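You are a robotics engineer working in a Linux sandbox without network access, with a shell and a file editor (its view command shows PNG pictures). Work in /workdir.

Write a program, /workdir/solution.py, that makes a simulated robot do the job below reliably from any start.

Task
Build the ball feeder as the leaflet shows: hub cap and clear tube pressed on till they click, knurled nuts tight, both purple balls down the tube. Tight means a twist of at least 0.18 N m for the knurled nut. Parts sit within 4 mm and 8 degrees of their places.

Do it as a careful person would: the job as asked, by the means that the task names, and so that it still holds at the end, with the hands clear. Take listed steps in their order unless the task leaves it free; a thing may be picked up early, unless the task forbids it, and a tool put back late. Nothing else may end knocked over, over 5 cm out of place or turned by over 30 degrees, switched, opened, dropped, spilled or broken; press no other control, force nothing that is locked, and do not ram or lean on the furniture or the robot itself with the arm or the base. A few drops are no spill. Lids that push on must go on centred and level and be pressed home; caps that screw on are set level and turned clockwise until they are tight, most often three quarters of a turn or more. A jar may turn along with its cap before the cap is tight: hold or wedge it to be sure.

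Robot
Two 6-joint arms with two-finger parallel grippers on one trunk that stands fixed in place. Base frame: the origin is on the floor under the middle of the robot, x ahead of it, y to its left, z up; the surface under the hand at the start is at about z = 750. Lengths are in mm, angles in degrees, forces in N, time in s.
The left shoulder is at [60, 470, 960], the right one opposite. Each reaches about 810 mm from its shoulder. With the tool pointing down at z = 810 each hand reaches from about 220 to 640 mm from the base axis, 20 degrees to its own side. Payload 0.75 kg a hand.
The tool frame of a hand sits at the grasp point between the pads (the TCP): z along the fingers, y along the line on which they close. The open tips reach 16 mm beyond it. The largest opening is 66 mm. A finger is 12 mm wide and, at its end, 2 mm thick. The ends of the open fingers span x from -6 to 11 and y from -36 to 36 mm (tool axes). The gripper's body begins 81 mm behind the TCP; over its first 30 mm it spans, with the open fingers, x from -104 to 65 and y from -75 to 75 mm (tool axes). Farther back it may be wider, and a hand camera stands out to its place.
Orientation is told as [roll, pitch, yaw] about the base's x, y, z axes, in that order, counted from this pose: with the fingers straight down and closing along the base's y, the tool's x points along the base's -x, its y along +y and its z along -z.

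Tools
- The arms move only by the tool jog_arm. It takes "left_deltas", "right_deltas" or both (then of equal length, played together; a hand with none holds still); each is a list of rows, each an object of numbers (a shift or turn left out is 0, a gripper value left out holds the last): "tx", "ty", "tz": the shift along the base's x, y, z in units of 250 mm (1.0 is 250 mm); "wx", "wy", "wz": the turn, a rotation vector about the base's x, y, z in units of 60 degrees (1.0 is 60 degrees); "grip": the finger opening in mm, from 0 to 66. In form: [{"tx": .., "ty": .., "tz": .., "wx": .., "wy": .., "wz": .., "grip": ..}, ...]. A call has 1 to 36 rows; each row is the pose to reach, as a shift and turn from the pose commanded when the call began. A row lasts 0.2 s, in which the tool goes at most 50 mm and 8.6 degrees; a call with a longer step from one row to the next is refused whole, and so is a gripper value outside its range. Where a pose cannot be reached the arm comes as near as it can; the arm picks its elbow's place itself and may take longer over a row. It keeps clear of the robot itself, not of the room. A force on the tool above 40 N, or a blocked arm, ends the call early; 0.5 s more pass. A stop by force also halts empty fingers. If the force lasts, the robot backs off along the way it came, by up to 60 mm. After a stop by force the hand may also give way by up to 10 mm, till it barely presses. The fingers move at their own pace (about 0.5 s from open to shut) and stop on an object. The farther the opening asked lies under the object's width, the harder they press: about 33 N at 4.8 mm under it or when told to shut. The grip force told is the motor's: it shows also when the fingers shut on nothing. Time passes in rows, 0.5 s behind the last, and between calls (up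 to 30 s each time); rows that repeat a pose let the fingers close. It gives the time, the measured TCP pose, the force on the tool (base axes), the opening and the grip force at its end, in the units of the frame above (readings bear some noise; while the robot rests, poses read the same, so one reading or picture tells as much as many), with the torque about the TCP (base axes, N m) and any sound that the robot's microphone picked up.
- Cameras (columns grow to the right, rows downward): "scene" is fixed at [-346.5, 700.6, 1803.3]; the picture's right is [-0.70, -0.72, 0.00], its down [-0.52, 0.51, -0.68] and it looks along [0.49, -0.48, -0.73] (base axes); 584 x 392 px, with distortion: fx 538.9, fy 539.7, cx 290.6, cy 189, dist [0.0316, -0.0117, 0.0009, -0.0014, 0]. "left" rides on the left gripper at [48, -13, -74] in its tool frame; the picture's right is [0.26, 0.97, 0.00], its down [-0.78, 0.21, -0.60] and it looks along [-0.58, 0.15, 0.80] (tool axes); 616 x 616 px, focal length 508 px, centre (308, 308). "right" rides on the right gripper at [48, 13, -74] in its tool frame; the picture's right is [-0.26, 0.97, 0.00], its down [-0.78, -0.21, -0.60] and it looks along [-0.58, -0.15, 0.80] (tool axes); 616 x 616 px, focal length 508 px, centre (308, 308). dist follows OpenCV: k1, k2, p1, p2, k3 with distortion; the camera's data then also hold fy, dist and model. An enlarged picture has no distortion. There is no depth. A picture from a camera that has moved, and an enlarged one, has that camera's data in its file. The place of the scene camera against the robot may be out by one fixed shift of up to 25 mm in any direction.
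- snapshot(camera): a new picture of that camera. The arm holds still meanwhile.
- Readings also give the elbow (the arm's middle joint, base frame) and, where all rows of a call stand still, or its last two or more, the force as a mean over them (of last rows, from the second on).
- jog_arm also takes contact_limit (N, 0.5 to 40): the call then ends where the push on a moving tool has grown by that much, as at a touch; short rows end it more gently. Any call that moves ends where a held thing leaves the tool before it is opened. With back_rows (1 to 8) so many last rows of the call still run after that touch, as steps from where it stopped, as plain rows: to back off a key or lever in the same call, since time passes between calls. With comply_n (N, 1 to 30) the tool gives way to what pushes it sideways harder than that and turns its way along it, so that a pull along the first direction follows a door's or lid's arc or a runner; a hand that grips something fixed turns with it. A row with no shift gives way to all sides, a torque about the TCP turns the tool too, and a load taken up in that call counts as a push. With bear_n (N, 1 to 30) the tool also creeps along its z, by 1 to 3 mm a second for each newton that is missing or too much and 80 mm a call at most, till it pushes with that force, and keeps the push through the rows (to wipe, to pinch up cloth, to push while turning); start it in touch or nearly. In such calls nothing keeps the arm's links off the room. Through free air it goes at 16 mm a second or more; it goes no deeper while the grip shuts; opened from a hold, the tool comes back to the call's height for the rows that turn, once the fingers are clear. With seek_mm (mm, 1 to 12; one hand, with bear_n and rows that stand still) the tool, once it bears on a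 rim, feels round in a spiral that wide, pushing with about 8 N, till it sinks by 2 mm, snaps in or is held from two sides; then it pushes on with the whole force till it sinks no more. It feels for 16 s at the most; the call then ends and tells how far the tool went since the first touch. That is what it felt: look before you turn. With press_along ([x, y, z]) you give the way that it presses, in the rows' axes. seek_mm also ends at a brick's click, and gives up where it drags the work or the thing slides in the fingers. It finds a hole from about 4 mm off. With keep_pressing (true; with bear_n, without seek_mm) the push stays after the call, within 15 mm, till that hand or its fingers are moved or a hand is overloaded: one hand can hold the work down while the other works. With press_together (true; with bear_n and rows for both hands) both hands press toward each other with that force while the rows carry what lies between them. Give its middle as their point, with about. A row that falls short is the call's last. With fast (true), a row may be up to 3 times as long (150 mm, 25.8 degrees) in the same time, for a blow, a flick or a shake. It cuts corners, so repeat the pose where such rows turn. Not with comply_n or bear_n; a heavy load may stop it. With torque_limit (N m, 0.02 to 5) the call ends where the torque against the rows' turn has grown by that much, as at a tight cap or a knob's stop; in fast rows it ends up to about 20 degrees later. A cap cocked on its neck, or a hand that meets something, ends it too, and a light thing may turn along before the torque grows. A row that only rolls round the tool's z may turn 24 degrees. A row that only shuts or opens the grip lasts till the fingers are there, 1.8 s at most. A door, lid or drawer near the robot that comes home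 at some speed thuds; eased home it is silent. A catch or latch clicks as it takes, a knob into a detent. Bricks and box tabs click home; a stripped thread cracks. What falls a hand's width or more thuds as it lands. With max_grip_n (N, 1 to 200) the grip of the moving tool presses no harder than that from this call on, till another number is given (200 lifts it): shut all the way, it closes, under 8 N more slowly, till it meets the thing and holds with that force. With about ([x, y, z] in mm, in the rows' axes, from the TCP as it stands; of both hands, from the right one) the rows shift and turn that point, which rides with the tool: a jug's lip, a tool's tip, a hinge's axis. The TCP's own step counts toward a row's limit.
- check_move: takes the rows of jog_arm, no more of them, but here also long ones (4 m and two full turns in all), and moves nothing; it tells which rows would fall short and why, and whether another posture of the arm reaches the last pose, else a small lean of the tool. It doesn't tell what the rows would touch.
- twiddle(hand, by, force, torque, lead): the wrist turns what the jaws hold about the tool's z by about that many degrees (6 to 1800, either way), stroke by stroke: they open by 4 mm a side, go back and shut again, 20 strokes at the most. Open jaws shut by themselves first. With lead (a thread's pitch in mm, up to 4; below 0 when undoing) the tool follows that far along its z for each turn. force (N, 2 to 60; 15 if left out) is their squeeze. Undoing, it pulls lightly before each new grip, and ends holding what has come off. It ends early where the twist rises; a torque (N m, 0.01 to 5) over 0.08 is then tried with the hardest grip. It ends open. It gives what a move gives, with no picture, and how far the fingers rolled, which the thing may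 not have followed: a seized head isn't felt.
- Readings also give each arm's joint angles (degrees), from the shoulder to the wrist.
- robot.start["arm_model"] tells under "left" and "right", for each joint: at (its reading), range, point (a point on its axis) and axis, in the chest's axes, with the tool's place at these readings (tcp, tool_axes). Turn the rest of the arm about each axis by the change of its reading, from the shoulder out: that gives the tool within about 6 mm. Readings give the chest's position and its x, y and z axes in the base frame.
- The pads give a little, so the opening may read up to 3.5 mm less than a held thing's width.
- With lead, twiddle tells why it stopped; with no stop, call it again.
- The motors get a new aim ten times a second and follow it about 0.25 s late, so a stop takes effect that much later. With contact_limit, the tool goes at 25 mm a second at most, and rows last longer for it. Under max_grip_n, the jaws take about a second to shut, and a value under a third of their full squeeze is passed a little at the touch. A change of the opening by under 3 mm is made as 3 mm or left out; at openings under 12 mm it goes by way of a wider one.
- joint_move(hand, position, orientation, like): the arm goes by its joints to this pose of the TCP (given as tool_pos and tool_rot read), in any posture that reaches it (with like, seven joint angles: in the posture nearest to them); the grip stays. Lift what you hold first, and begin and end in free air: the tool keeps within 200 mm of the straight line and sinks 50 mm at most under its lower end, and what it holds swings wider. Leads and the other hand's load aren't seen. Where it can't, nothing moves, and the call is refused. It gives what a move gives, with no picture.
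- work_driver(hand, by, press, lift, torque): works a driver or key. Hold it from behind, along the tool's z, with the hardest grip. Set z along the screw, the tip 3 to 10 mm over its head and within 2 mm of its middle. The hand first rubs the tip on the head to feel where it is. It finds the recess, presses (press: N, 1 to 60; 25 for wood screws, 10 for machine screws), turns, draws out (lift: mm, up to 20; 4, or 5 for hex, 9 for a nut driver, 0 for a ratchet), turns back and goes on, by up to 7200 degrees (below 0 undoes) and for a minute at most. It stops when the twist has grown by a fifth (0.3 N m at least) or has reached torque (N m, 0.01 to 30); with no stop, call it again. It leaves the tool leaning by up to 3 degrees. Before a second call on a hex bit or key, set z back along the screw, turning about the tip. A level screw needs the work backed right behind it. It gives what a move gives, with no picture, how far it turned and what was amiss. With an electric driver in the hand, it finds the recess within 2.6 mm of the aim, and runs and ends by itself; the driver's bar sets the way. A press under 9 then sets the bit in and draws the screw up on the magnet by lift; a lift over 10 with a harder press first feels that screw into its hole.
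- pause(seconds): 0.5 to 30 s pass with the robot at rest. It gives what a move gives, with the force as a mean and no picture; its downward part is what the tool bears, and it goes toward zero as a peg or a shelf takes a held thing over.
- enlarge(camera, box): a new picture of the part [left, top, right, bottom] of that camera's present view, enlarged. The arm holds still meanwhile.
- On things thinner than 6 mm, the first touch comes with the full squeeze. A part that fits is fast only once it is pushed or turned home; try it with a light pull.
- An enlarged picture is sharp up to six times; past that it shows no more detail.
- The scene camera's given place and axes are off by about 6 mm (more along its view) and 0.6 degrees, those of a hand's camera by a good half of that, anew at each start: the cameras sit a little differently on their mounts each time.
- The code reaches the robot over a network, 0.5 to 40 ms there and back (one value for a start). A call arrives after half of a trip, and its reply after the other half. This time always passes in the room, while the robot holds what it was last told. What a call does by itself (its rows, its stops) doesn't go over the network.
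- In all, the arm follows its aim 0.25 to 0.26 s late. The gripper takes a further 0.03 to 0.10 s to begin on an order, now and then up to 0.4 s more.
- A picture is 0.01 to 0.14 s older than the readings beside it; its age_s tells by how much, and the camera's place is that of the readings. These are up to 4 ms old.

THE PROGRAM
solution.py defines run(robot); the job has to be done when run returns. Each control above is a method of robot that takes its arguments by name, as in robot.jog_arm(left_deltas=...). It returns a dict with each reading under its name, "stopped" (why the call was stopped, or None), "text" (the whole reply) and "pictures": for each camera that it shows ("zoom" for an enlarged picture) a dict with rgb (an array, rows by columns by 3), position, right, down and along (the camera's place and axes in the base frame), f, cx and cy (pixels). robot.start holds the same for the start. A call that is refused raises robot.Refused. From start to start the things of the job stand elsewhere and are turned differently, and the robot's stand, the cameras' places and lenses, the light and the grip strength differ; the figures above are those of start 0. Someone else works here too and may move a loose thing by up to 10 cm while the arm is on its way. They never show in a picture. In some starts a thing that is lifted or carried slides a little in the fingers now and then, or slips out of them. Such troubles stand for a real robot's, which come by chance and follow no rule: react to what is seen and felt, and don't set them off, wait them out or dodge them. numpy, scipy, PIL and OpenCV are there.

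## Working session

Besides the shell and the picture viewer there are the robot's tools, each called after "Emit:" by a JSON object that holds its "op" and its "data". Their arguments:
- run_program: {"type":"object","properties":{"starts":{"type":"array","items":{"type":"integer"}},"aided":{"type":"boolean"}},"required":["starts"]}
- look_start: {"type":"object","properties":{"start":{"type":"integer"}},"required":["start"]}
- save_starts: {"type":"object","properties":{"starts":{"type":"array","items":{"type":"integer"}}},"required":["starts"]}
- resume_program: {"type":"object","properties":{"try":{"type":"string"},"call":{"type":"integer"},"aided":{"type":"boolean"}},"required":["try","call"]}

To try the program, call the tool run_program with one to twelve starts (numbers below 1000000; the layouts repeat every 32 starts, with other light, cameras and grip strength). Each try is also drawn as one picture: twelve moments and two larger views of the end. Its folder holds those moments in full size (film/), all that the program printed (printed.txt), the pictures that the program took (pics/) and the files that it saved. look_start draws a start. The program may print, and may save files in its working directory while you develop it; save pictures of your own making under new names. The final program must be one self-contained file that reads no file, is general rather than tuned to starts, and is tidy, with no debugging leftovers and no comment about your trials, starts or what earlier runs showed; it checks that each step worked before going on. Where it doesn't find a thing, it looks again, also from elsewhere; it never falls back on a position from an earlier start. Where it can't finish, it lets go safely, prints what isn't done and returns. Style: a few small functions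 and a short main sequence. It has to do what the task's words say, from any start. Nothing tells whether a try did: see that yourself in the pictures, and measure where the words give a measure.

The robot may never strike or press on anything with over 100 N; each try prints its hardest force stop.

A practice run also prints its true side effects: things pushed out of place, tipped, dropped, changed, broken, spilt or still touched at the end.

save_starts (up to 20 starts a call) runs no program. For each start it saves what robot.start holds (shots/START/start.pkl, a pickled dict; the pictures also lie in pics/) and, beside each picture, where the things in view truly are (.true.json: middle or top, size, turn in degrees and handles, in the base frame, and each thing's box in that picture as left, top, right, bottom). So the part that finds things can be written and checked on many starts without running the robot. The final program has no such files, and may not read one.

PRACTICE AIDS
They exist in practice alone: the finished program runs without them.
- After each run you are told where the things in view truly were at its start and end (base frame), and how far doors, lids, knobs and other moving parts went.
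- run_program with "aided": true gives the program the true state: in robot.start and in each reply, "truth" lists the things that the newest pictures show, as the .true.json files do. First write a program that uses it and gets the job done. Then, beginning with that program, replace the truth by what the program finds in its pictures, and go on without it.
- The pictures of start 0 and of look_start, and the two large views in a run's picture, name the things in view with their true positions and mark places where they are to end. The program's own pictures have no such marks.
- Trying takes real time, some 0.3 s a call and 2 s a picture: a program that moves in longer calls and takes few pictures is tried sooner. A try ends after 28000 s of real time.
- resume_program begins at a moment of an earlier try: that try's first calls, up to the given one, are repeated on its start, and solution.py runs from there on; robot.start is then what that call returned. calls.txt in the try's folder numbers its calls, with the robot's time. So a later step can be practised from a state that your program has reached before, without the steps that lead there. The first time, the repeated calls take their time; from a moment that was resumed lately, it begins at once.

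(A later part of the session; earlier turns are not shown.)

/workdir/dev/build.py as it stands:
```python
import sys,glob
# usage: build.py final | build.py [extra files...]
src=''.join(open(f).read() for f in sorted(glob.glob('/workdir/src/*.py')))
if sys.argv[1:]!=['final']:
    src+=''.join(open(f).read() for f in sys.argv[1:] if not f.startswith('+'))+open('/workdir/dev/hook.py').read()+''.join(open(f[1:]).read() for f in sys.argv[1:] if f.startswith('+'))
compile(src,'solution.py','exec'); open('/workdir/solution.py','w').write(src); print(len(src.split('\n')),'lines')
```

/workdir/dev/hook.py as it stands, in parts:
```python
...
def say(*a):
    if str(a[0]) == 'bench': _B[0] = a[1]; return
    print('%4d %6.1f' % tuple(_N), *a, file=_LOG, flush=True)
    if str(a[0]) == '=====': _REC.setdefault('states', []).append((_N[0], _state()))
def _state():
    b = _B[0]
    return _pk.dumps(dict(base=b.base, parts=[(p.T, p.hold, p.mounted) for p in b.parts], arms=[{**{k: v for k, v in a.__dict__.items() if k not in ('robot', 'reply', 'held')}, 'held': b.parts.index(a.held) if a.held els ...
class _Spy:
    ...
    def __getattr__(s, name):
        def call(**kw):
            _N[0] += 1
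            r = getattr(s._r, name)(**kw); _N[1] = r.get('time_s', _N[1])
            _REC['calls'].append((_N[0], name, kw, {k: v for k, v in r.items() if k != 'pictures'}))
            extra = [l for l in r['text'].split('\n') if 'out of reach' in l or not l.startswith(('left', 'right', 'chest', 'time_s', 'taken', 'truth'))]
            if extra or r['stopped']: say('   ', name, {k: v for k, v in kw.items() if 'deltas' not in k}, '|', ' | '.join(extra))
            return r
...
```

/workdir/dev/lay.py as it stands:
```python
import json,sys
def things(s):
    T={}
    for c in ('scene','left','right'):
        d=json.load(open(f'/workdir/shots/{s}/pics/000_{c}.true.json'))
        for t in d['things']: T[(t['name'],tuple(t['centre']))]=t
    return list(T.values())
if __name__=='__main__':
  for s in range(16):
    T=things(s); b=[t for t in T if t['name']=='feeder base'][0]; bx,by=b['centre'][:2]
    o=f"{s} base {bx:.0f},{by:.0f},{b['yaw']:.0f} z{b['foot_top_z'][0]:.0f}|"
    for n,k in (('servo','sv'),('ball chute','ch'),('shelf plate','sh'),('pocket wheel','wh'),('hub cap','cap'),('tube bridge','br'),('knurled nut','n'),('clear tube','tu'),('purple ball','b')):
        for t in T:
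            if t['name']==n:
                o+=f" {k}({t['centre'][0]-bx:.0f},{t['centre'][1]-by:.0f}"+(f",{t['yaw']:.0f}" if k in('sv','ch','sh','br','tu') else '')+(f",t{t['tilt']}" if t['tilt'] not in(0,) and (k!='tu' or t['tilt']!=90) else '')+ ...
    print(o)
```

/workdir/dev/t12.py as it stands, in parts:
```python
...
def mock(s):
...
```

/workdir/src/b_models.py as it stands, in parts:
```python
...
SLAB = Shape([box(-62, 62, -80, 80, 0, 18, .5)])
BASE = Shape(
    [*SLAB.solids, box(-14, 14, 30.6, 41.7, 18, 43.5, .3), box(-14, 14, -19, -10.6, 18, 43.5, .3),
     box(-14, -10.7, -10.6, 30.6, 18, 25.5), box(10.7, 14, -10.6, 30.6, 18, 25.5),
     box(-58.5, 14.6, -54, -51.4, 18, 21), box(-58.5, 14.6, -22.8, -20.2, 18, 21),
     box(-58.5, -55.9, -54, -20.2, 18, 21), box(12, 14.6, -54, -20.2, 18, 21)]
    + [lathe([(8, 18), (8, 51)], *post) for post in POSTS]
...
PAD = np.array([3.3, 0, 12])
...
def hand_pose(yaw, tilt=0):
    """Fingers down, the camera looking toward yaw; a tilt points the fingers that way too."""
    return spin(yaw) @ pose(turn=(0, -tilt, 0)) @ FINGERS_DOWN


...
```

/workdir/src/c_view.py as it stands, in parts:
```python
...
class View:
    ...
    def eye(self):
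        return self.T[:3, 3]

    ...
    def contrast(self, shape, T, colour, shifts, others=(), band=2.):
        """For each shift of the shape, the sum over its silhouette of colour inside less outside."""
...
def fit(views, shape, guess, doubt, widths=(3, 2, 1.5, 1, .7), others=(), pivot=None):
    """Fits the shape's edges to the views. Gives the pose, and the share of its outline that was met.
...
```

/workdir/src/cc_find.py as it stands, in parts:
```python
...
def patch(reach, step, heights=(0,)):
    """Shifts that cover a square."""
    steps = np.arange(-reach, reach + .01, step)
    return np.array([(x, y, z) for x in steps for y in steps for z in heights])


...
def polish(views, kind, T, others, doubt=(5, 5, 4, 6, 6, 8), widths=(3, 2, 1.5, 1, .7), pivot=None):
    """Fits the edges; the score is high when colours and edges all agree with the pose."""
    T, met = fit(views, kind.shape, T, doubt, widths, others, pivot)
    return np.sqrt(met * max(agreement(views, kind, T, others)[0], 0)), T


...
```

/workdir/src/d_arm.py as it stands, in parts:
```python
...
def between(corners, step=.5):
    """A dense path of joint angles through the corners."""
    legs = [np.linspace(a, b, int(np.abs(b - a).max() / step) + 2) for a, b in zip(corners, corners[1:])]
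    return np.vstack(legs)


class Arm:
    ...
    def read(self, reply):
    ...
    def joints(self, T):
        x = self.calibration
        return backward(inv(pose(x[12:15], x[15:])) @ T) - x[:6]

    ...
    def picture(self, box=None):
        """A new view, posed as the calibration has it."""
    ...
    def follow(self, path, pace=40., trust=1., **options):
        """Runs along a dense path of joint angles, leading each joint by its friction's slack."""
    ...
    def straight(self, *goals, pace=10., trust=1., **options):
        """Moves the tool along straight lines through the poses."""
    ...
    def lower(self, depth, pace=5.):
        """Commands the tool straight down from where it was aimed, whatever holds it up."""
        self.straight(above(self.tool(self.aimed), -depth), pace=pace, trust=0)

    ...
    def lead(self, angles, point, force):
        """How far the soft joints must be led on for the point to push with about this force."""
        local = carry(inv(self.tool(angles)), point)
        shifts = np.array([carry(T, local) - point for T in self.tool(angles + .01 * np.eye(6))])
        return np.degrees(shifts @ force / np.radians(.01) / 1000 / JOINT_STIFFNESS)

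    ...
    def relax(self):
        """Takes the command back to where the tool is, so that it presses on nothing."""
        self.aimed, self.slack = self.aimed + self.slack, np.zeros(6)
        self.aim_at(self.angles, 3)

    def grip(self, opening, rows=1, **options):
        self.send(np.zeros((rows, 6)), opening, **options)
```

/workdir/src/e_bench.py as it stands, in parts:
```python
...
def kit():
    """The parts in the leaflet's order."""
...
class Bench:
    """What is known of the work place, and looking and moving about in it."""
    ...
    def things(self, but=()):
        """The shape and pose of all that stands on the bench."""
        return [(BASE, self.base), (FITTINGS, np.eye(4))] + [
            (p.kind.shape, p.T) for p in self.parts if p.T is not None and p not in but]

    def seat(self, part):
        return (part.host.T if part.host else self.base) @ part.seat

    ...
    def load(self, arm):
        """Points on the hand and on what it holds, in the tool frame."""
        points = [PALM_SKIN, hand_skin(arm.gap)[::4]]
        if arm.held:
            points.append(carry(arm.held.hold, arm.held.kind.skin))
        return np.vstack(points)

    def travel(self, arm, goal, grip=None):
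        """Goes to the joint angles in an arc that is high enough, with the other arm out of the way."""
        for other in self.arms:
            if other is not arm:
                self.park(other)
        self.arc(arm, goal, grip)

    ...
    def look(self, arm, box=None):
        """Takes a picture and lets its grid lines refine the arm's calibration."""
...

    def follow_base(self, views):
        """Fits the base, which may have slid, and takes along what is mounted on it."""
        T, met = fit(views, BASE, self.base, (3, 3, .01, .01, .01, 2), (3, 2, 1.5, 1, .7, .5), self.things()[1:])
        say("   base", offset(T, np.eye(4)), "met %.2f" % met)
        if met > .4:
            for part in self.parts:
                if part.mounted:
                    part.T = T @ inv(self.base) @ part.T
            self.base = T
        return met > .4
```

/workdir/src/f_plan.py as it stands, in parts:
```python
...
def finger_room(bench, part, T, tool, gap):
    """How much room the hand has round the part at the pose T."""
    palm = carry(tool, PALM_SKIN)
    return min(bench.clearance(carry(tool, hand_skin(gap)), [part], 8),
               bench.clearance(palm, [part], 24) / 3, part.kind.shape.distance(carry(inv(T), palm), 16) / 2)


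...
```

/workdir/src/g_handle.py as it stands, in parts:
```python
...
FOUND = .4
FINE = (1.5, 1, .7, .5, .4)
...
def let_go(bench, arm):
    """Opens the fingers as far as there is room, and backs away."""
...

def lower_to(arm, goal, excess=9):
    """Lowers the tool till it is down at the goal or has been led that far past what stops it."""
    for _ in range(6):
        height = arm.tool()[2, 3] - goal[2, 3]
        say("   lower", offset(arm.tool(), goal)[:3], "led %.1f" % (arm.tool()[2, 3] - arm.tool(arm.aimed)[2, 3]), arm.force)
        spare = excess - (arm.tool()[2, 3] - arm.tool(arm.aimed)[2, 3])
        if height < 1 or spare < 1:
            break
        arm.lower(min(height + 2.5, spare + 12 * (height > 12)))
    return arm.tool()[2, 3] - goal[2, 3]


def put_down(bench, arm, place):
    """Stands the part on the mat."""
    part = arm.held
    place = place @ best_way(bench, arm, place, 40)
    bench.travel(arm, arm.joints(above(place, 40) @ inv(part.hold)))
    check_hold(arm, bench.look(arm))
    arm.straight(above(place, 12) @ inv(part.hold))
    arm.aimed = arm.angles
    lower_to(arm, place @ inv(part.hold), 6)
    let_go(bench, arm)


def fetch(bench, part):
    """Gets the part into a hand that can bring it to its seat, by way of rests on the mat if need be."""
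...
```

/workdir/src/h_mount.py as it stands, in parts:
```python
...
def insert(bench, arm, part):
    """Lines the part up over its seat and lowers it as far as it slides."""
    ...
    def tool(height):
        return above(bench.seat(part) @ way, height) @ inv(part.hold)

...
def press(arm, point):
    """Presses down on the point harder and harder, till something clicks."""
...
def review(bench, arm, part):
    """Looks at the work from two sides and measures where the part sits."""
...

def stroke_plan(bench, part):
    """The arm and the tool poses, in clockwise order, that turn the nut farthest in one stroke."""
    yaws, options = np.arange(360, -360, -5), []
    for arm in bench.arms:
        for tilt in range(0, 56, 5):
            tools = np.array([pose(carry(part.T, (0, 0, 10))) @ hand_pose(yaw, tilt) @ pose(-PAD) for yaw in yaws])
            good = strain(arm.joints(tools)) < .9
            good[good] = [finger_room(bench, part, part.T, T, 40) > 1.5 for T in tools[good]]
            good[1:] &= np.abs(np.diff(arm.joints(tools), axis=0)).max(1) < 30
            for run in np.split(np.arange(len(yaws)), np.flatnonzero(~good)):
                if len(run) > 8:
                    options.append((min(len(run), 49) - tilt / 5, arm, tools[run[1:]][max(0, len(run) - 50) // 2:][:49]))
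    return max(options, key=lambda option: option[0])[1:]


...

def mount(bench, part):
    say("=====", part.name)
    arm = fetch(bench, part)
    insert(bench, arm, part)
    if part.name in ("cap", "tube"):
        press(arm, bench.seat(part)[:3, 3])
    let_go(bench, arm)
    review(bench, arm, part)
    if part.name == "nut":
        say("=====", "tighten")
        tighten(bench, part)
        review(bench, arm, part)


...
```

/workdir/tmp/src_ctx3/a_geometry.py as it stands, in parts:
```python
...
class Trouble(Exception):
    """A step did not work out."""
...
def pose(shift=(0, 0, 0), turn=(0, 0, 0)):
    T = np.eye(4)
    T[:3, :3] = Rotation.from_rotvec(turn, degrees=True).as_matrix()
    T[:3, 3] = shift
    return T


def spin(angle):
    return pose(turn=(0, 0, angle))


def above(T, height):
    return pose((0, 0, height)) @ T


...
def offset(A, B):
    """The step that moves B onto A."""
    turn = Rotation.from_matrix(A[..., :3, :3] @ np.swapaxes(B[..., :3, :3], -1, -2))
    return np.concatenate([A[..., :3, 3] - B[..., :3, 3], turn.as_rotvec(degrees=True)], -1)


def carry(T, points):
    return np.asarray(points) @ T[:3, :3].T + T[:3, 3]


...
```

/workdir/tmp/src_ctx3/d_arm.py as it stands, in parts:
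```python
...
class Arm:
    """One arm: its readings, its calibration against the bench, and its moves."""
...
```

```bash
cd /workdir; python3 - <<'EOF'
s=open('src/h_mount.py').read()
a=s.index('def stroke_plan'); b=s.index('def mount')
open('src/h_mount.py','w').write(s[:a].rstrip()+'\n')
open('src/j_main.py','w').write('\n\n'+s[b:])
open('src/i_nut.py','w').write('''

# ---------------------------------------------------------------- tightening the nuts

KNURL = np.array([0, 0, 10.5])
NUT_GAP = 46


def round_nut(middle, yaws, tilt):
    """Tool poses with the pads at the middle of the nut's knurl."""
    return np.array([pose(middle) @ hand_pose(yaw, tilt) @ pose(-PAD) for yaw in yaws])


def stroke_plan(bench, part):
    """The arm, the tilt and the yaws, in clockwise order, of the best stroke round the nut."""
    yaws, options = np.arange(360, -360, -10), []
    for arm in bench.arms:
        for tilt in range(0, 56, 5):
            tools = round_nut(carry(part.T, KNURL), yaws, tilt)
            angles = arm.joints(tools)
            strain = np.maximum(arm.strain(angles), arm.strain(arm.joints(above(tools, 12))))
            good = strain < 1
            good[good] = [finger_room(bench, part, part.T, above(T, -7), NUT_GAP) > 1 for T in tools[good]]
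            strain[~good | (np.abs(np.diff(angles, axis=0, prepend=angles[:1])).max(1) > 25)] = np.inf
            for count in range(6, 29, 2):
                costs = np.lib.stride_tricks.sliding_window_view(strain, count).max(1)
                first = costs.argmin()
                options.append((costs[first] + tilt / 40 + 8 / count, arm, tilt, yaws[first:first + count]))
    cost, *way = min(options, key=lambda option: option[0])
    say("stroke %.2f" % cost, way[0].side, "tilt", way[1], "yaws", way[2][0], way[2][-1], "sweep", way[2][0] - way[2][-1], way[0].joints(round_nut(carry(part.T, KNURL), way[2][[0, -1]], way[1])).round().ravel())
    if not np.isfinite(cost):
        raise Trouble("no hand can turn the nut")
    return way


def watch_nut(bench, arm, part):
    """Measures where the nut is, and lets the base follow it if that has slid."""
    view = bench.look(arm)
    score, T = polish([view], part.kind, part.T, (), (2, 2, 1, .2, .2, .2), (3, 2) + FINE)
    say("   nut %.2f" % score, T[:3, 3], "pad off", carry(inv(arm.tool()) @ T, KNURL) - PAD)
    if score < FOUND:
        raise Trouble("the nut is out of sight")
    shift = T[:3, 3] - part.T[:3, 3]
    bench.move_base(pose(shift * (1, 1, 0)) @ bench.base)
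    part.T = above(part.T, shift[2])


def turn(arm, middle, sweep, **options):
    """Turns the hand clockwise about the upright line through the point, bearing down a little."""
    turns = np.linspace(0, sweep, int(sweep) + 2)
    path = arm.joints(np.array([pose(middle) @ spin(-a) @ pose(-middle) @ arm.tool() for a in turns]))
    leads = np.array([arm.lead(angles, middle, (0, 0, -6)) for angles in path])
    ramp = np.clip(np.minimum(turns, sweep - turns) / 8, 0, 1)
    arm.follow(path + ramp[:, None] * leads, **options)


def tighten(bench, part):
    """Runs the nut down stroke by stroke, till it resists."""
    arm, tilt, yaws = stroke_plan(bench, part)

    def tools():
        return round_nut(carry(part.T, KNURL), yaws, tilt)

    bench.travel(arm, arm.joints(tools()[0] @ pose((0, 0, -35))), NUT_GAP)
    watch_nut(bench, arm, part)
    arm.straight(above(tools()[0], 8), tools()[0], pace=6)
    for stroke in range(60):
        watch_nut(bench, arm, part)
        for _ in range(3):
            miss = carry(inv(arm.tool()) @ part.T, KNURL) - PAD
            if abs(miss[1]) < 1.5 and norm(miss) < 3.5:
                break
            arm.straight(above(tools()[0], 10), tools()[0], pace=6)
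            say("   again", carry(inv(arm.tool()) @ part.T, KNURL) - PAD)
        middle = carry(inv(arm.tool()) @ part.T, KNURL) * (1, 0, 1)
        arm.grip(0)
        say("   gripped", arm.gap, arm.force, arm.torque, "moved", carry(arm.tool(), middle) - carry(part.T, KNURL))
        if arm.gap < 21:
            raise Trouble("the grip missed the nut")
        try:
            turn(arm, carry(arm.tool(), middle), yaws[0] - yaws[-1], torque_limit=.2)
        except Trouble as trouble:
            say("   STOP", trouble, arm.force, arm.torque)
            return arm, carry(arm.tool(), middle)
        say("   turned", carry(arm.tool(), middle) - carry(part.T, KNURL), arm.force, arm.torque)
        arm.grip(NUT_GAP)
        lifts = 7 * np.clip(np.linspace(0, 4, len(yaws)), 0, 1)[::-1]
        lifts[0] = 0
        back = np.array([above(T, lift) for T, lift in zip(tools()[::-1], lifts)])
        arm.follow(between(arm.joints(back)), fast=True)
''')
def sub(f,a,b,n=1):
    s=open(f).read(); assert s.count(a)>=1,(f,a); open(f,'w').write(s.replace(a,b) if n==0 else s.replace(a,b,n))
sub('src/e_bench.py','''        if met > .4:
            for part in self.parts:
                if part.mounted:
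                    part.T = T @ inv(self.base) @ part.T
            self.base = T
        return met > .4
''','''        if met > .4:
            self.move_base(T)
        return met > .4

    def move_base(self, T):
        for part in self.parts:
            if part.mounted and part.T is not None:
                part.T = T @ inv(self.base) @ part.T
        self.base = T
''')
EOF
cat > dev/t13.py <<'EOF'
exec(open('/workdir/dev/t12.py').read().split("if __name__")[0])
for s in map(int,sys.argv[1:]):
    bench=mock(s); print('start',s,-bench.arms[0].calibration[12:14]+(60,470))
    for p in bench.parts[:8]: p.T=bench.seat(p); p.mounted=True
    for p in bench.parts[6:8]:
        t0=time.time()
        try: stroke_plan(bench,p)
        except Trouble as e: print('  !!',e)
print(time.time()-t0)
EOF
export OMP_NUM_THREADS=1; python3 dev/t13.py 0 1 2 3 4 5 6 7 8 9 10 11 12 13 14 15
```

```text
start 0 [390.  60.]
stroke 0.29 left tilt 0 yaws 90 -180 sweep 270 [ -44.   34.   76.    0.   70. -134.  -44.   34.   76.    0.   70.  136.]
stroke 1.04 right tilt 15 yaws 110 0 sweep 110 [ 48.  50.  48.  14.  75. -65.  56.  49.  50. -13.  73.  59.]
start 1 [440. -90.]
stroke 1.19 right tilt 20 yaws 100 -10 sweep 110 [ 41.  50.  49.  18.  71. -63.  53.  52.  46. -19.  73.  67.]
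stroke 0.29 right tilt 0 yaws 170 -100 sweep 270 [  38.   38.   69.    0.   73. -132.   37.   38.   69.    0.   73.  137.]
start 2 [440.  60.]
stroke 0.29 left tilt 0 yaws 90 -180 sweep 270 [ -40.   42.   62.    0.   76. -130.  -40.   42.   62.    0.   76.  140.]
stroke 1.44 right tilt 25 yaws 90 0 sweep 90 [ 43.  50.  52.  20.  63. -54.  55.  52.  47. -22.  68.  61.]
start 3 [490.  10.]
stroke 1.30 left tilt 20 yaws 360 270 sweep 90 [-45.  49.  52.  15.  66. -50. -35.  51.  48. -17.  70.  59.]
stroke 1.43 right tilt 25 yaws 90 0 sweep 90 [ 36.  52.  47.  22.  67. -60.  48.  50.  51. -21.  63.  55.]
start 4 [440.  60.]
stroke 0.29 left tilt 0 yaws 90 -180 sweep 270 [ -40.   42.   62.    0.   76. -130.  -40.   42.   62.    0.   76.  140.]
stroke 1.44 right tilt 25 yaws 90 0 sweep 90 [ 43.  50.  52.  20.  63. -54.  55.  52.  47. -22.  68.  61.]
start 5 [490.  10.]
stroke 1.30 left tilt 20 yaws 360 270 sweep 90 [-45.  49.  52.  15.  66. -50. -35.  51.  48. -17.  70.  59.]
stroke 1.43 right tilt 25 yaws 90 0 sweep 90 [ 36.  52.  47.  22.  67. -60.  48.  50.  51. -21.  63.  55.]
start 6 [540. -40.]
stroke 2.25 left tilt 40 yaws -10 -80 sweep 70 [-48.  54.  49.  32.  49. -54. -33.  58.  41. -34.  57.  60.]
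stroke 1.50 right tilt 25 yaws 80 -10 sweep 90 [ 30.  53.  46.  21.  67. -56.  42.  53.  44. -21.  68.  57.]
start 7 [ 390. -140.]
stroke 0.29 right tilt 0 yaws 180 -90 sweep 270 [  48.   41.   64.    0.   75. -132.   47.   41.   64.    0.   75.  137.]
stroke 0.29 right tilt 0 yaws 170 -100 sweep 270 [  37.   25.   92.    0.   63. -133.   36.   25.   92.    0.   63.  136.]
start 8 [390.  60.]
stroke 0.29 left tilt 0 yaws 90 -180 sweep 270 [ -44.   34.   76.    0.   70. -134.  -44.   34.   76.    0.   70.  136.]
stroke 1.04 right tilt 15 yaws 110 0 sweep 110 [ 48.  50.  48.  14.  75. -65.  56.  49.  50. -13.  73.  59.]
start 9 [390.  60.]
stroke 0.29 left tilt 0 yaws 90 -180 sweep 270 [ -44.   34.   76.    0.   70. -134.  -44.   34.   76.    0.   70.  136.]
stroke 1.04 right tilt 15 yaws 110 0 sweep 110 [ 48.  50.  48.  14.  75. -65.  56.  49.  50. -13.  73.  59.]
start 10 [540. -90.]
stroke 2.11 right tilt 40 yaws 80 10 sweep 70 [ 32.  57.  43.  35.  56. -61.  48.  53.  51. -32.  47.  54.]
stroke 1.19 right tilt 20 yaws 90 -20 sweep 110 [ 26.  52.  46.  19.  74. -68.  37.  50.  50. -18.  70.  62.]
start 11 [390.  10.]
stroke 0.29 left tilt 0 yaws 90 -180 sweep 270 [ -47.   42.   62.    0.   76. -137.  -48.   42.   62.    0.   76.  132.]
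stroke 0.29 right tilt 0 yaws 180 -90 sweep 270 [  49.   46.   55.    0.   79. -131.   49.   46.   55.    0.   79.  139.]
start 12 [390. -40.]
stroke 0.80 left tilt 5 yaws 10 -120 sweep 130 [-52.  51.  45.   4.  81. -63. -50.  52.  44.  -5.  83.  71.]
stroke 0.29 right tilt 0 yaws 180 -90 sweep 270 [  46.   37.   71.    0.   72. -134.   45.   37.   71.    0.   72.  135.]
start 13 [440. -90.]
stroke 1.19 right tilt 20 yaws 100 -10 sweep 110 [ 41.  50.  49.  18.  71. -63.  53.  52.  46. -19.  73.  67.]
stroke 0.29 right tilt 0 yaws 170 -100 sweep 270 [  38.   38.   69.    0.   73. -132.   37.   38.   69.    0.   73.  137.]
start 14 [390.  10.]
stroke 0.29 left tilt 0 yaws 90 -180 sweep 270 [ -47.   42.   62.    0.   76. -137.  -48.   42.   62.    0.   76.  132.]
stroke 0.29 right tilt 0 yaws 180 -90 sweep 270 [  49.   46.   55.    0.   79. -131.   49.   46.   55.    0.   79.  139.]
start 15 [ 390. -140.]
stroke 0.29 right tilt 0 yaws 180 -90 sweep 270 [  48.   41.   64.    0.   75. -132.   47.   41.   64.    0.   75.  137.]
stroke 0.29 right tilt 0 yaws 170 -100 sweep 270 [  37.   25.   92.    0.   63. -133.   36.   25.   92.    0.   63.  136.]
1.6219406127929688
```

```bash
cd /workdir; python3 - <<'EOF'
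def sub(f,a,b,n=1):
    s=open(f).read(); assert s.count(a)>=1,(f,a); open(f,'w').write(s.replace(a,b) if n==0 else s.replace(a,b,n))
s=open('src/g_handle.py').read()
a=s.index('def lower_to'); b=s.index('def put_down')
s=s[:a]+'''def lower_to(arm, goal):
    """Lowers the tool to the goal, unless something holds it up. Gives the height that is left."""
    for _ in range(8):
        height = arm.tool()[2, 3] - goal[2, 3]
        say("   lower", offset(arm.tool(), goal)[:3], "led %.1f" % (arm.tool()[2, 3] - arm.tool(arm.aimed)[2, 3]), arm.force)
        if height < 1 or arm.force[2] > 5.5:
            break
        arm.lower(min(height + 2, 20), pace=6)
    return arm.tool()[2, 3] - goal[2, 3]


'''+s[b:]
s=s.replace('lower_to(arm, place @ inv(part.hold), 6)','lower_to(arm, place @ inv(part.hold))')
open('src/g_handle.py','w').write(s)
sub('dev/hook.py',"            r = getattr(s._r, name)(**kw);","            t = _tm.time(); r = getattr(s._r, name)(**kw); _REC['notes'].append((_N[0], name, _tm.time() - t, r.get('time_s', _N[1]) - _N[1]));")
EOF
cat > dev/mkres.py <<'EOF'
# usage: mkres.py run start call  -> writes dev/state.py which gives _restore(robot)
import sys,pickle,base64,zlib
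run,s,n=map(int,sys.argv[1:4]); rec=pickle.load(open('/workdir/runs/%03d_start%d/rec.pkl'%(run,s),'rb'))
st=[x for k,x in rec['states'] if k==n][-1]
open('/workdir/dev/state.py','w').write('''
import base64 as _b64, zlib as _zl
def _restore(robot):
    S = _pk.loads(_zl.decompress(_b64.b64decode(%r))); _N[0] = %d
    b = Bench.__new__(Bench); b.robot, b.parts, b.base, b.arms = robot, kit(), S['base'], []
    for p, v in zip(b.parts, S['parts']):
        if isinstance(v, dict): p.__dict__.update(v)
        else: p.T, p.hold, p.mounted = v
    for d in S['arms']:
        a = Arm.__new__(Arm); a.__dict__.update(d); a.robot = robot; a.reply = dict(text=''); a.held = None if d['held'] is None else b.parts[d['held']]; b.arms.append(a)
    b.__dict__.update(S.get('more', {})); say('bench', b)
    return b
'''%(base64.b64encode(zlib.compress(st)),n))
EOF
python3 - <<'EOF'
s=open('/workdir/dev/hook.py').read()
s=s.replace("parts=[(p.T, p.hold, p.mounted) for p in b.parts], arms=[{**","more={k: v for k, v in b.__dict__.items() if k not in ('robot', 'parts', 'arms', 'base')}, parts=[{k: v for k, v in p.__dict__.items() if k not in ('kind', 'host', 'seat', 'entry')} for p in b.parts], arms=[{**")
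open('/workdir/dev/hook.py','w').write(s)
EOF
cat > dev/x_nut.py <<'EOF'

def _curve(bench, arm, part, middle, limit):
    for k in range(14):
        before = arm.tool()
        path = arm.joints(np.array([pose(middle) @ spin(-a) @ pose(-middle) @ arm.tool(arm.aimed) for a in np.linspace(0, 1.5, 4)]))
        try: arm.follow(path, trust=0)
        except Trouble as t: say('stop', t); break
        arm.grip(None, 3)
        say('   curve', k, 'yaw', offset(arm.tool(), before)[3:], 'lag', arm.aimed - arm.angles, arm.force, arm.torque, 'tz %.2f' % (arm.torque @ arm.tool()[:3, 2]))
        if abs(arm.torque @ arm.tool()[:3, 2]) > limit: break
def _truth(bench, arm):
    arm.picture(); say('   truth', [(t['name'][:6], t['centre'], t['yaw'], t['tilt']) for t in _REC['calls'][-1][3].get('truth', []) if any(k in t['name'] for k in ('nut', 'base', 'tube', 'purple'))])
def _finish(bench, part, limit):
    arm, middle = tighten(bench, part)
    _truth(bench, arm); say('=====', 'curve')
    _curve(bench, arm, part, middle, limit)
    _truth(bench, arm)
    arm.relax(); arm.grip(NUT_GAP); arm.straight(above(arm.tool(), 40))
    review(bench, arm, part); _truth(bench, arm)
def _run(robot):
    bench = _restore(robot); P = bench.parts
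    _finish(bench, P[6], .45)
    for part in P[7:]:
        say('=====', part.name)
        arm = fetch(bench, part)
        say('=====', 'insert')
        insert(bench, arm, part)
        say('=====', 'inserted')
        if part.name == 'tube': press(arm, bench.seat(part)[:3, 3])
        let_go(bench, arm); review(bench, arm, part); _truth(bench, arm)
        if part.name == 'nut': say('=====', 'tighten'); _finish(bench, part, 2)
EOF
python3 dev/mkres.py 14 0 288; python3 dev/build.py +dev/state.py +dev/x_nut.py
```

```text
1620 lines
```

Emit:
{"op": "resume_program", "data": {"try": "014_start0", "call": 288, "aided": true}}

```text
start 0: the program ran to its end; ended at 688 s after 149 calls; force stops 0; side effects: none; picture: runs/016_start0/film.png
truly, at the start (base frame, mm): servo middle [247.0, 243.0, 795.0], turned 115.0 degrees; ball chute middle [246.0, 1.0, 771.0], turned 82.0 degrees; shelf plate middle [425.0, -160.0, 767.0], turned -90.0 degrees; pocket wheel middle [386.0, 371.0, 772.0], turned 42.0 degrees; tube bridge middle [340.0, -287.0, 771.0], turned -9.0 degrees; purple ball middle [252.0, 109.0, 766.0], turned -154.0 degrees; purple ball middle [226.0, 319.0, 766.0], turned -16.0 degrees; knurled nut middle [258.0, -81.0, 764.0], turned 32.0 degrees; knurled nut middle [371.0, -153.0, 764.0], turned -88.0 degrees; hub cap middle [358.0, -48.0, 764.0], turned -9.0 degrees; clear tube middle [321.0, 200.0, 770.0], turned 77.0 degrees; feeder base middle [390.0, 60.0, 807.0], turned -90.0 degrees; green work board middle [340.0, 60.0, 757.0], turned -90.0 degrees; ball feeder leaflet middle [572.0, 30.0, 883.0], turned -90.0 degrees; craft stick middle [495.0, -350.0, 751.0], turned -78.0 degrees; green ball middle [539.0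, -437.0, 769.0], turned 90.0 degrees
truly, at the end (base frame, mm): ball chute middle [370.0, 26.0, 789.0], turned -88.0 degrees; shelf plate middle [422.0, 65.0, 810.0], turned -88.0 degrees; pocket wheel middle [391.0, 64.0, 829.0], turned 2.0 degrees; tube bridge middle [422.0, 65.0, 830.0], turned -88.0 degrees; purple ball middle [252.0, 109.0, 766.0], turned -154.0 degrees; knurled nut middle [389.0, -4.0, 782.0], turned 99.0 degrees; hub cap middle [390.0, 64.0, 851.0], turned -135.0 degrees; feeder base middle [390.0, 64.0, 807.0], turned -88.0 degrees; ball feeder leaflet middle [572.0, 30.0, 883.0], turned -90.0 degrees; green work board middle [340.0, 60.0, 757.0], turned -90.0 degrees; yellow ball middle [532.0, -456.0, 769.0], turned -90.0 degrees; green ball middle [539.0, -437.0, 769.0], turned 90.0 degrees; red ball middle [550.0, -463.0, 769.0], turned 90.0 degrees; blue ball middle [558.0, -445.0, 769.0], turned 90.0 degrees; ball dish middle [545.0, -450.0, 768.0], turned -90.0 degrees; craft stick middle [495.0, -350.0, 751.0], turned -78.0 degrees
truly, parts that move: ctrl key slides from 0 (shut) to 2 (open) mm: -0 at the start, -0 to -0 on the way, -0 at the end; fn key slides from 0 (shut) to 2 (open) mm: -0 at the start, -0 to -0 on the way, -0 at the end; alt key slides from 0 (shut) to 2 (open) mm: -0 at the start, -0 to -0 on the way, -0 at the end; space key slides from 0 (shut) to 2 (open) mm: -0 at the start, -0 to -0 on the way, -0 at the end; Z key slides from 0 (shut) to 2 (open) mm: -0 at the start, -0 to -0 on the way, -0 at the end; left shift key slides from 0 (shut) to 2 (open) mm: -0 at the start, -0 to -0 on the way, -0 at the end; carrying handle turns from 0 (shut) to 90 (open) degrees: 0 at the start, 0 to 0 on the way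, 0 at the end
== 'nut': say('=====', 'tighten'); _finish(bench, part, 2)
                                                    ~~~~~~~^^^^^^^^^^^^^^^^
  File "solution.py", line 1602, in _finish
    arm, middle = tighten(bench, part)
                  ~~~~~~~^^^^^^^^^^^^^
  File "solution.py", line 1488, in tighten
    watch_nut(bench, arm, part)
    ~~~~~~~~~^^^^^^^^^^^^^^^^^^
  File "solution.py", line 1465, in watch_nut
    raise Trouble("the nut is out of sight")
<run_path>.Trouble: the nut is out of sight
```

```bash
cd /workdir; grep -v "look " runs/016_start0/log.txt | cut -c1-230 | head -150; python3 - <<'EOF'
import pickle,numpy as np
rec=pickle.load(open('/workdir/runs/016_start0/rec.pkl','rb'))
N=rec['notes']
for k in ('jog_arm','snapshot'): 
    a=np.array([n[2:] for n in N if n[1]==k]); print(k,len(a),a.sum(0))
print([ (n[0],round(n[2],1),round(n[3],1)) for n in N[:30]])
EOF
```

```text
 288    0.0 stroke 0.29 left tilt 0 yaws 90 -180 sweep 270 [ -44.   34.   78.   -1.   67. -135.  -44.   34.   78.   -1.   67.  135.]
 290  449.8    nut 0.72 [32.48 62.07 89.77] pad off [ 2.71 -2.23 32.61]
 292  452.3    nut 0.67 [32.56 61.88 90.13] pad off [0.65 0.21 0.78]
 293  453.3    gripped 24.4 [-2.   0.5  4.3] [-0.08 -0.06 -0.02] moved [-0.06  0.13 -0.26]
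 294  461.5    turned [ 0.14 -0.31 -1.54] [ 0.9 -0.9 -4.5] [0.   0.04 0.02]
 297  465.7    nut 0.72 [33.13 61.84 89.54] pad off [-0.72 -2.21  1.08]
 298  468.0    again [0.13 1.14 1.93]
 299  468.9    gripped 24.2 [-1.1  0.8  6.4] [0.01 0.01 0.01] moved [ 0.02 -0.16 -0.38]
 300  476.7    turned [ 0.23 -0.04 -1.85] [ 0.7 -1.6 -5.9] [0.06 0.   0.05]
 303  480.9    nut 0.71 [33.1  61.88 88.95] pad off [ 0.06 -0.57  0.91]
 304  482.0    gripped 24.3 [ 3.1 -3.5 -0.2] [-0.03 -0.03 -0.02] moved [-0.1   0.44 -0.12]
 305  491.8    turned [-0.66  1.25 -1.05] [ 0.2 -1.1 -7.6] [ 0.11 -0.07  0.04]
 308  496.1    nut 0.72 [32.68 63.08 88.24] pad off [-0.39  0.83 -0.56]
 309  497.1    gripped 24.3 [ 2.9 -2.6 -0.2] [-0.02 -0.13 -0.02] moved [0.04 0.02 0.17]
 310  506.1    turned [-0.08  0.82 -0.83] [ 1.1 -1.5 -6.4] [ 0.1  -0.12  0.04]
 313  510.5    nut 0.70 [32.61 64.06 87.52] pad off [-0.81 -0.32  0.86]
 314  511.6    gripped 24.3 [ 0.6 -1.8 -0.4] [-0.03 -0.05  0.02] moved [-0.62  0.54  0.27]
 315  519.8    turned [-1.5   1.   -1.24] [ 0.5 -0.7 -7.3] [ 0.07 -0.06  0.02]
 318  524.2    nut 0.71 [31.65 64.86 86.65] pad off [-0.48 -0.45  0.2 ]
 319  525.8    gripped 24.3 [ 0.8 -1.5 -0.3] [-0.04 -0.23  0.03] moved [-0.3   0.73  0.2 ]
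 320  534.0    turned [-2.22  1.9  -0.9 ] [-0.1  0.2 -6.1] [0.15 0.08 0.01]
 323  538.2    nut 0.70 [30.45 66.7  86.26] pad off [-1.7   0.76  0.41]
 324  539.3    gripped 24.3 [ 2.9 -2.8 -1.4] [-0.06 -0.09  0.  ] moved [ 0.09  0.06 -0.04]
 325  547.5    turned [-0.24  0.05 -1.15] [-0.4  0.2 -8.4] [ 0.17 -0.04  0.01]
 328  551.8    nut 0.68 [30.66 66.86 85.4 ] pad off [ 0.6  -1.08  0.5 ]
 329  552.8    gripped 24.3 [ 4.5 -4.2 -0.5] [-0.02 -0.12  0.04] moved [-0.74  0.13  0.13]
 330  561.4    turned [-0.75  0.4  -1.19] [ 1.4 -2.6 -7.4] [0.14 0.03 0.03]
 333  565.7    nut 0.73 [30.17 67.26 84.71] pad off [ 0.32 -1.05  0.34]
 334  566.8    gripped 24.3 [ 1.2 -1.4 -0.6] [-0.05 -0.22  0.04] moved [-0.64  0.52  0.26]
 335  568.6     jog_arm {'torque_limit': 0.2} | stopped in row 5 (left hand): the torque grew by the amount asked; the commanded pose is now the measured one
 335  568.6    STOP the left arm was stopped: stopped in row 5 (left hand): the torque grew by the amount asked; the commanded pose is now the measured one [ 0.6 -0.7  4.9] [ 0.02  0.05 -0.26]
 336  568.6    truth [('tube b', [422.0, 65.0, 830.0], -87.0, 0), ('purple', [252.0, 109.0, 766.0], -154.0, 0), ('purple', [226.0, 319.0, 766.0], -16.0, 0), ('knurle', [419.0, 128.0, 848.0], -163.0, 0), ('knurle', [371.0, -153.0, 
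 336  568.6 ===== curve
 338  571.0    curve 0 yaw [-0.08 -0.05  0.22] lag [-0.03  0.05 -0.09  0.08  0.09  1.64] [-2.6  3.   0.1] [-0.09 -0.12 -0.02] tz 0.02
 340  573.2    curve 1 yaw [-0.    0.01 -0.3 ] lag [-0.05  0.09 -0.16  0.15  0.14  2.79] [-2.2  2.8  1.8] [ 0.06 -0.05  0.1 ] tz -0.10
 342  575.5    curve 2 yaw [ 0.08  0.21 -1.2 ] lag [-0.09 -0.06  0.1   0.25 -0.17  3.03] [-4.5  3.1  0.2] [-0.05 -0.16  0.19] tz -0.19
 344  577.7    curve 3 yaw [-0.07 -0.05 -1.5 ] lag [-0.1  -0.01  0.02  0.27 -0.07  3.01] [-3.8  3.7  1.1] [-0.05 -0.14  0.21] tz -0.21
 346  580.0    curve 4 yaw [-0.11  0.09 -1.4 ] lag [-0.17 -0.04  0.05  0.42 -0.07  2.99] [-3.7  3.4  2.9] [ 0.02 -0.06  0.24] tz -0.24
 348  582.2    curve 5 yaw [-0.07 -0.05 -1.3 ] lag [-0.19  0.02 -0.05  0.45  0.06  3.16] [-3.6  3.2  3.6] [ 0.07 -0.06  0.24] tz -0.24
 350  584.5    curve 6 yaw [-0.02  0.04 -1.3 ] lag [-0.22  0.02 -0.03  0.5   0.    3.32] [-4.   3.4  2.8] [ 0.01 -0.05  0.22] tz -0.22
 352  586.8    curve 7 yaw [-0.17  0.03 -1.7 ] lag [-0.27  0.07 -0.1   0.64  0.11  3.02] [-3.2  2.   1.8] [ 0.08 -0.06  0.26] tz -0.26
 354  589.0    curve 8 yaw [-0.02  0.03 -1.2 ] lag [-0.29  0.05 -0.06  0.69  0.07  3.28] [-3.9  2.6  5.6] [ 0.04 -0.01  0.27] tz -0.27
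 356  591.2    curve 9 yaw [-0.17  0.03 -1.6 ] lag [-0.35  0.09 -0.14  0.84  0.17  3.07] [-4.2  2.4  2.6] [ 0.05 -0.06  0.3 ] tz -0.30
 358  593.5    curve 10 yaw [ 0.14 -0.1  -1.3 ] lag [-0.29  0.06 -0.11  0.68  0.14  3.4 ] [-3.9  2.9  2.7] [-0.2  -0.09  0.32] tz -0.31
 360  595.8    curve 11 yaw [ 0.11  0.19 -1.6 ] lag [-0.3  -0.14  0.2   0.73 -0.21  3.27] [-2.8  3.7  4.2] [ 0.07 -0.07  0.32] tz -0.32
 362  598.0    curve 12 yaw [-0.1   0.11 -1.6 ] lag [-0.36 -0.16  0.24  0.87 -0.27  3.06] [-2.7  3.5  5.9] [ 0.03 -0.06  0.28] tz -0.28
 364  600.3    curve 13 yaw [-0.09 -0.03 -1.5 ] lag [-0.39 -0.14  0.21  0.92 -0.19  3.02] [-3.7  2.3  3.5] [ 0.02 -0.07  0.28] tz -0.28
 365  600.3    truth [('tube b', [422.0, 65.0, 830.0], -88.0, 0), ('purple', [252.0, 109.0, 766.0], -154.0, 1), ('purple', [226.0, 319.0, 766.0], -16.0, 1), ('knurle', [420.0, 127.0, 848.0], -176.0, 0), ('knurle', [371.0, -153.0, 
 372  609.8    base [-0.98  4.59  0.   -0.02  0.01  1.09] met 0.38
 372  609.8    review 0.51 [ 0.3   0.57  0.68  0.2  -0.52 -0.07]
 373  609.8    truth [('tube b', [422.0, 65.0, 830.0], -88.0, 0), ('purple', [252.0, 109.0, 766.0], -154.0, 1), ('purple', [226.0, 319.0, 766.0], -16.0, 1), ('knurle', [420.0, 127.0, 848.0], -176.0, 0), ('knurle', [371.0, -153.0, 
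 373  609.8 ===== nut
 378  618.8 search nut 0.80 [ -18.4 -212.3   -0.5] 4 |
 378  618.8 plan nut cost 1.1 [('right', 0, 'tilts', [6, 10], array([ 29., -57.,  90.]))]
 380  621.7    track 0.83 [ 0.44  0.06 -0.03  0.03 -0.12 -0.01]
 382  623.4    track 0.84 [ 0.11  0.08 -0.22  0.03 -0.22 -0.66]
 384  626.4    line_up 0.70 [ 0.69  0.07 -0.57] [ 0.23  0.24 -0.07]
 385  627.5    closed 24.8 33.0 moved [ 0.48 -0.11  0.65 -0.    0.1  -0.  ]
 386  629.8 ===== insert
 388  635.7    hold 0.77 [ 0.    0.01 -0.66  0.01  0.43 -0.  ] gap 24.8
 390  637.5    hold 0.77 [-0.03  0.05 -0.69  0.    0.48 -0.  ] gap 24.8
 391  639.6    line_up 1.50 [-0.56 -1.39 -3.87] [-0.32  0.22  0.08]
 392  640.3    line_up 2.18 [-0.94 -1.97 -2.9 ] [-0.58  0.36 -0.03]
 393  641.0    line_up 1.39 [ 0.7  -1.2  -1.21] [-0.21 -0.16 -0.02]
 394  641.8    line_up 1.29 [ 1.17 -0.53 -0.29] [ 0.04 -0.28 -0.1 ]
 395  642.5    line_up 0.63 [0.62 0.11 3.84] [ 0.1  -0.15 -0.13]
 396  643.2    line_up 0.65 [0.62 0.21 4.14] [ 0.1  -0.15 -0.12]
 397  644.0    line_up 0.67 [0.08 0.66 3.87] [ 0.17 -0.03  0.1 ]
 398  644.7    line_up 0.66 [-0.02  0.66  3.87] [ 0.17 -0.03  0.1 ]
 399  645.5    lower [ 0.44 -0.1   5.32] led 0.0 [-2.1 -4.  -0.5]
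 400  647.0    lower [ 0.98 -0.27  2.97] led 5.0 [ 0.5  2.1 10.6]
 400  647.0    feel [0 0] [-1.17  0.23 -2.01] [ 0.5  2.1 10.6]
 401  647.8    feel [0 0] [-1.14  0.2  -2.01] [ 2.4  3.6 11. ]
 402  648.5    feel [0 0] [-1.14  0.11 -2.01] [1.6 2.5 9. ]
 403  649.2    feel [0 0] [-1.08  0.12 -1.9 ] [ 3.6  5.5 10.5]
 404  649.9    feel [-0.4  0.4] [-1.46  0.57 -2.  ] [4.5 6.4 9.4]
 405  650.6    feel [-0.4  0.4] [-1.36  0.58 -2.  ] [3.5 5.  9.3]
 406  651.6    feel [ 0.1 -0.8] [-0.44  0.11 -1.69] [2.9 2.  9.2]
 407  652.3    feel [ 0.1 -0.8] [-0.2   0.1  -1.69] [1.8 0.1 7. ]
 408  653.0    feel [0.6 0.8] [ 0.45  1.73 -1.7 ] [2.2 0.7 8.5]
 409  653.8    feel [0.6 0.8] [ 1.13  2.06 -1.9 ] [-0.9 -2.2  5.4]
 410  654.5    feel [-1.1 -0.2] [-0.68  0.49 -1.88] [-4.5 -7.8  6.5]
 411  655.2    feel [-1.1 -0.2] [-0.68  0.4  -1.88] [-2.9 -7.1  6. ]
 412  655.9    feel [ 1.  -0.7] [ 1.44 -0.26 -1.88] [-4.6 -8.   7.7]
 413  656.6    feel [ 1.  -0.7] [ 1.44 -0.4  -1.89] [-3.3 -5.7  7. ]
 414  657.4    feel [-0.4  1.3] [-0.04  1.33 -1.88] [-4.6 -9.3  7.5]
 415  658.1    feel [-0.4  1.3] [-0.25  0.83 -1.88] [-4.4 -8.   7.5]
 416  658.8    feel [-0.7 -1.3] [-0.81 -2.16 -1.98] [-3.7 -7.8  6.6]
 417  659.5    feel [-0.7 -1.3] [-0.81 -2.3  -1.89] [ 0.9  0.  10.9]
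 418  660.3    feel [1.5 0.5] [ 1.27 -0.54 -1.9 ] [ 2.7  3.1 10.8]
 419  661.0    feel [1.5 0.5] [ 1.33 -0.62 -1.99] [ 0.  -1.6  6.7]
 420  661.7    feel [-1.5  0.6] [-1.65 -0.52 -1.99] [0.6 0.9 7.4]
 421  662.5    feel [-1.5  0.6] [-1.55 -0.52 -1.89] [ 3.2  5.1 10.5]
 422  663.2    feel [ 0.7 -1.6] [ 1.14 -2.3  -1.71] [5.5 7.5 9.9]
 423  663.9    feel [ 0.7 -1.6] [ 1.95 -1.25 -1.89] [5.2 7.4 8.5]
 424  664.7    feel [0.5 1.7] [ 2.53  2.38 -1.72] [1.6 2.6 7.5]
 425  665.5    feel [0.5 1.7] [4.15 4.49 3.24] [-5.2 -5.7  1.5]
 425  665.5    lower [-3.7  -2.57  3.25] led -0.2 [-5.2 -5.7  1.5]
 426  666.6    lower [-3.08 -1.77  2.95] led 4.7 [-2.5 -3.3 10. ]
 426  666.6    left 3.0
 426  666.6 ===== inserted
 433  678.8    base [-2.38  4.92  0.   -0.02  0.01  0.25] met 0.36
 433  678.8    review 0.00 [-0.35  0.05 -0.22  0.    0.47  0.05]
 434  678.8    truth [('tube b', [422.0, 65.0, 830.0], -88.0, 0), ('purple', [252.0, 109.0, 766.0], -154.0, 1), ('purple', [226.0, 319.0, 766.0], -16.0, 1), ('knurle', [420.0, 128.0, 848.0], -176.0, 0), ('knurle', [389.0, -4.0, 78
 434  678.8 ===== tighten
 434  678.8 stroke 0.93 left tilt 10 yaws 0 -110 sweep 110 [-55.  50.  48.   8.  75. -58. -50.  51.  47.  -9.  76.  61.]
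 437  687.9    nut 0.00 [ 29.83 -56.9   89.86] pad off [-3.21 -0.69 28.27]
 437  687.9 Traceback (most recent call last):
  File "solution.py", line 1573, in run
    try: _run(_Spy(robot))
         ~~~~^^^^^^^^^^^^^
  File "solution.py", line 1619, in _run
    if part.name == 'nut': say('=====', 'tighten'); _finish(bench, part, 2)
                                                    ~~~~~~~^^^^^^^^^^^^^^^^
  File "solution.py", line 1602, in _finish
    arm, middle = tighten(bench, part)
                  ~~~~~~~^^^^^^^^^^^^^
  File "solution.py", line 1488, in tighten
    watch_nut(bench, arm, part)
    ~~~~~~~~~^^^^^^^^^^^^^^^^^^
  File "solution.py", line 1465, in watch_nut
    raise Trouble("the nut is out of sight")
<run_path>.Trouble: the nut is out of sight

 437  687.9 cpu 9.06401329
jog_arm 124 [679.62250423 687.9       ]
snapshot 25 [28.74339008  0.        ]
[(289, 10.9, 449.8), (290, 1.2, 0.0), (291, 4.3, 2.5), (292, 1.1, 0.0), (293, 3.2, 1.0), (294, 31.5, 8.2), (295, 3.1, 0.9), (296, 5.7, 3.3), (297, 1.1, 0.0), (298, 4.3, 2.3), (299, 3.3, 0.9), (300, 28.4, 7.8), (301, 2.4, 0.9), (302, 6.0, 3.3), (303, 1.1, 0.0), (304, 2.7, 1.1), (305, 32.5, 9.8), (306, 2.7, 0.9), (307, 4.4, 3.4), (308, 1.2, 0.0), (309, 3.0, 1.0), (310, 30.6, 9.0), (311, 2.6, 1.0), (312, 6.6, 3.4), (313, 1.1, 0.0), (314, 2.9, 1.1), (315, 31.8, 8.2), (316, 2.5, 0.9), (317, 5.0, 3.5), (318, 1.0, 0.0)]
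```

```bash
cd /workdir
python3 - <<'EOF'
s=open('src/e_bench.py').read()
a=s.index('    def follow_base'); b=s.index('    def move_base')
s=s[:a]+'''    def follow_base(self, views):
        """Fits the base, which may have slid, and takes along what is mounted on it."""
        for steps in ((3, 1.5), (8, 8, 4, 2)):
            start = self.base
            for step in steps:
                self.shift_base(views, step)
            T, met = fit(views, BASE, self.base, (3, 3, .01, .01, .01, 2), (2, 1.5, 1, .7, .5), self.things()[1:])
            say("   base", offset(T, np.eye(4))[[0, 1, 5]], "coarse", offset(self.base, T)[[0, 1, 5]], "met %.2f" % met)
            self.move_base(T if met > .5 else start)
            if met > .5:
                return True
        return False

    def shift_base(self, views, step):
        """Shifts and turns the base by a few such steps, to where its outline suits the wood's colour."""
        shifts, others, options = patch(3 * step, step * .75), self.things()[1:], []
        for angle in np.arange(-3, 4) * step * .6:
            T = self.base @ spin(angle)
            sums = [view.contrast(SLAB, T, "wood", shifts, others, step) for view in views]
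            worth = sum(total for total, _ in sums) / (sum(count for _, count in sums) + 50)
            worth -= .01 * (norm(shifts, axis=1) + abs(angle)) / step
            options.append((worth.max(), pose(shifts[worth.argmax()]) @ T))
        self.move_base(max(options, key=lambda option: option[0])[1])

'''+s[b:]
open('src/e_bench.py','w').write(s)
EOF
cat >> dev/off.py <<'EOF'
def bench_at(v):
    b=Bench.__new__(Bench); b.parts=kit(); b.base=v.rec['base']
    for p,(T,h) in zip(b.parts,v.rec['parts']):
        p.T,p.hold=T,h; p.mounted=T is not None and (p.host is None or p.host.T is not None) and norm(T[:3,3]-b.seat(p)[:3,3])<9
    return b
EOF
export OMP_NUM_THREADS=1; python3 - <<'EOF'
exec(open('/workdir/dev/off.py').read())
for run,pairs in ((16,[(370,372),(431,433)]),(14,[(84,86),(148,150),(185,187),(256,258),(286,288),(389,391),(424,426),(536,538)])):
    for ns in pairs:
        rec,V=load(run,0,lambda k,r:r['n'] in ns); b=bench_at(V[-1]); t=time.time()
        tr=[(x['centre'],x['yaw'],x['tilt']) for c in rec['calls'] if c[0]==ns[1] for x in c[3].get('truth',[]) if 'base' in x['name']]
        print(run,ns,len(V),tr); b.follow_base(V); print('   %.1fs'%(time.time()-t))
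EOF
```

```text
16 (370, 372) 2 [([390.0, 64.0, 807.0], -88.0, 0)]
   base [-11.62  -1.5    6.08] coarse [ 0.18 -0.07  0.11] met 0.19
   base [-10.15   6.75  11.  ] coarse [ 0.21 -0.08 -0.31] met 0.20
   0.5s
16 (431, 433) 2 [([390.0, 64.0, 807.0], -88.0, 0)]
   base [-2.29  5.12 -5.83] coarse [-0.15  0.06  0.31] met 0.20
   base [  3.81   9.97 -21.71] coarse [-0.25 -0.3   0.  ] met 0.20
   0.4s
14 (84, 86) 2 [([390.0, 60.0, 807.0], -90.0, 0)]
   base [ 0.15  0.02 -0.01] coarse [-0.    0.17  0.04] met 0.90
   0.2s
14 (148, 150) 2 [([390.0, 60.0, 807.0], -90.0, 0)]
   base [ 0.15  0.11 -0.  ] coarse [-0.13 -0.06  0.02] met 0.80
   0.2s
14 (185, 187) 2 [([390.0, 60.0, 807.0], -90.0, 0)]
   base [ 0.14 -0.02  0.06] coarse [-0.04  0.12 -0.05] met 0.88
   0.2s
14 (256, 258) 2 [([390.0, 60.0, 807.0], -90.0, 0)]
   base [0.07 0.07 0.02] coarse [ 0.18 -0.12  0.01] met 0.85
   0.2s
14 (286, 288) 2 [([390.0, 60.0, 807.0], -90.0, 0)]
   base [-0.42 -0.89 -1.29] coarse [ 0.51 -0.16 -0.49] met 0.58
   0.2s
14 (389, 391) 2 [([408.0, 73.0, 807.0], -100.0, 0)]
   base [ 1.32 10.66  1.88] coarse [ 0.05  0.16 -0.19] met 0.13
   base [ 18.53  12.28 -10.6 ] coarse [-0.29 -0.72 -0.32] met 0.58
   0.5s
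14 (424, 426) 2 [([408.0, 73.0, 807.0], -100.0, 0)]
   base [12.9  11.93 -5.05] coarse [-0.29  0.    0.44] met 0.29
   base [18.55 14.52 -9.91] coarse [-0.31  0.04  0.2 ] met 0.74
   0.5s
14 (536, 538) 2 [([388.0, 45.0, 810.0], -72.0, 3)]
   base [ 2.38 -9.57  5.32] coarse [ 0.11  0.14 -0.04] met 0.32
   base [ -1.53 -17.12  18.95] coarse [0.27 0.18 0.14] met 0.43
   0.4s
```

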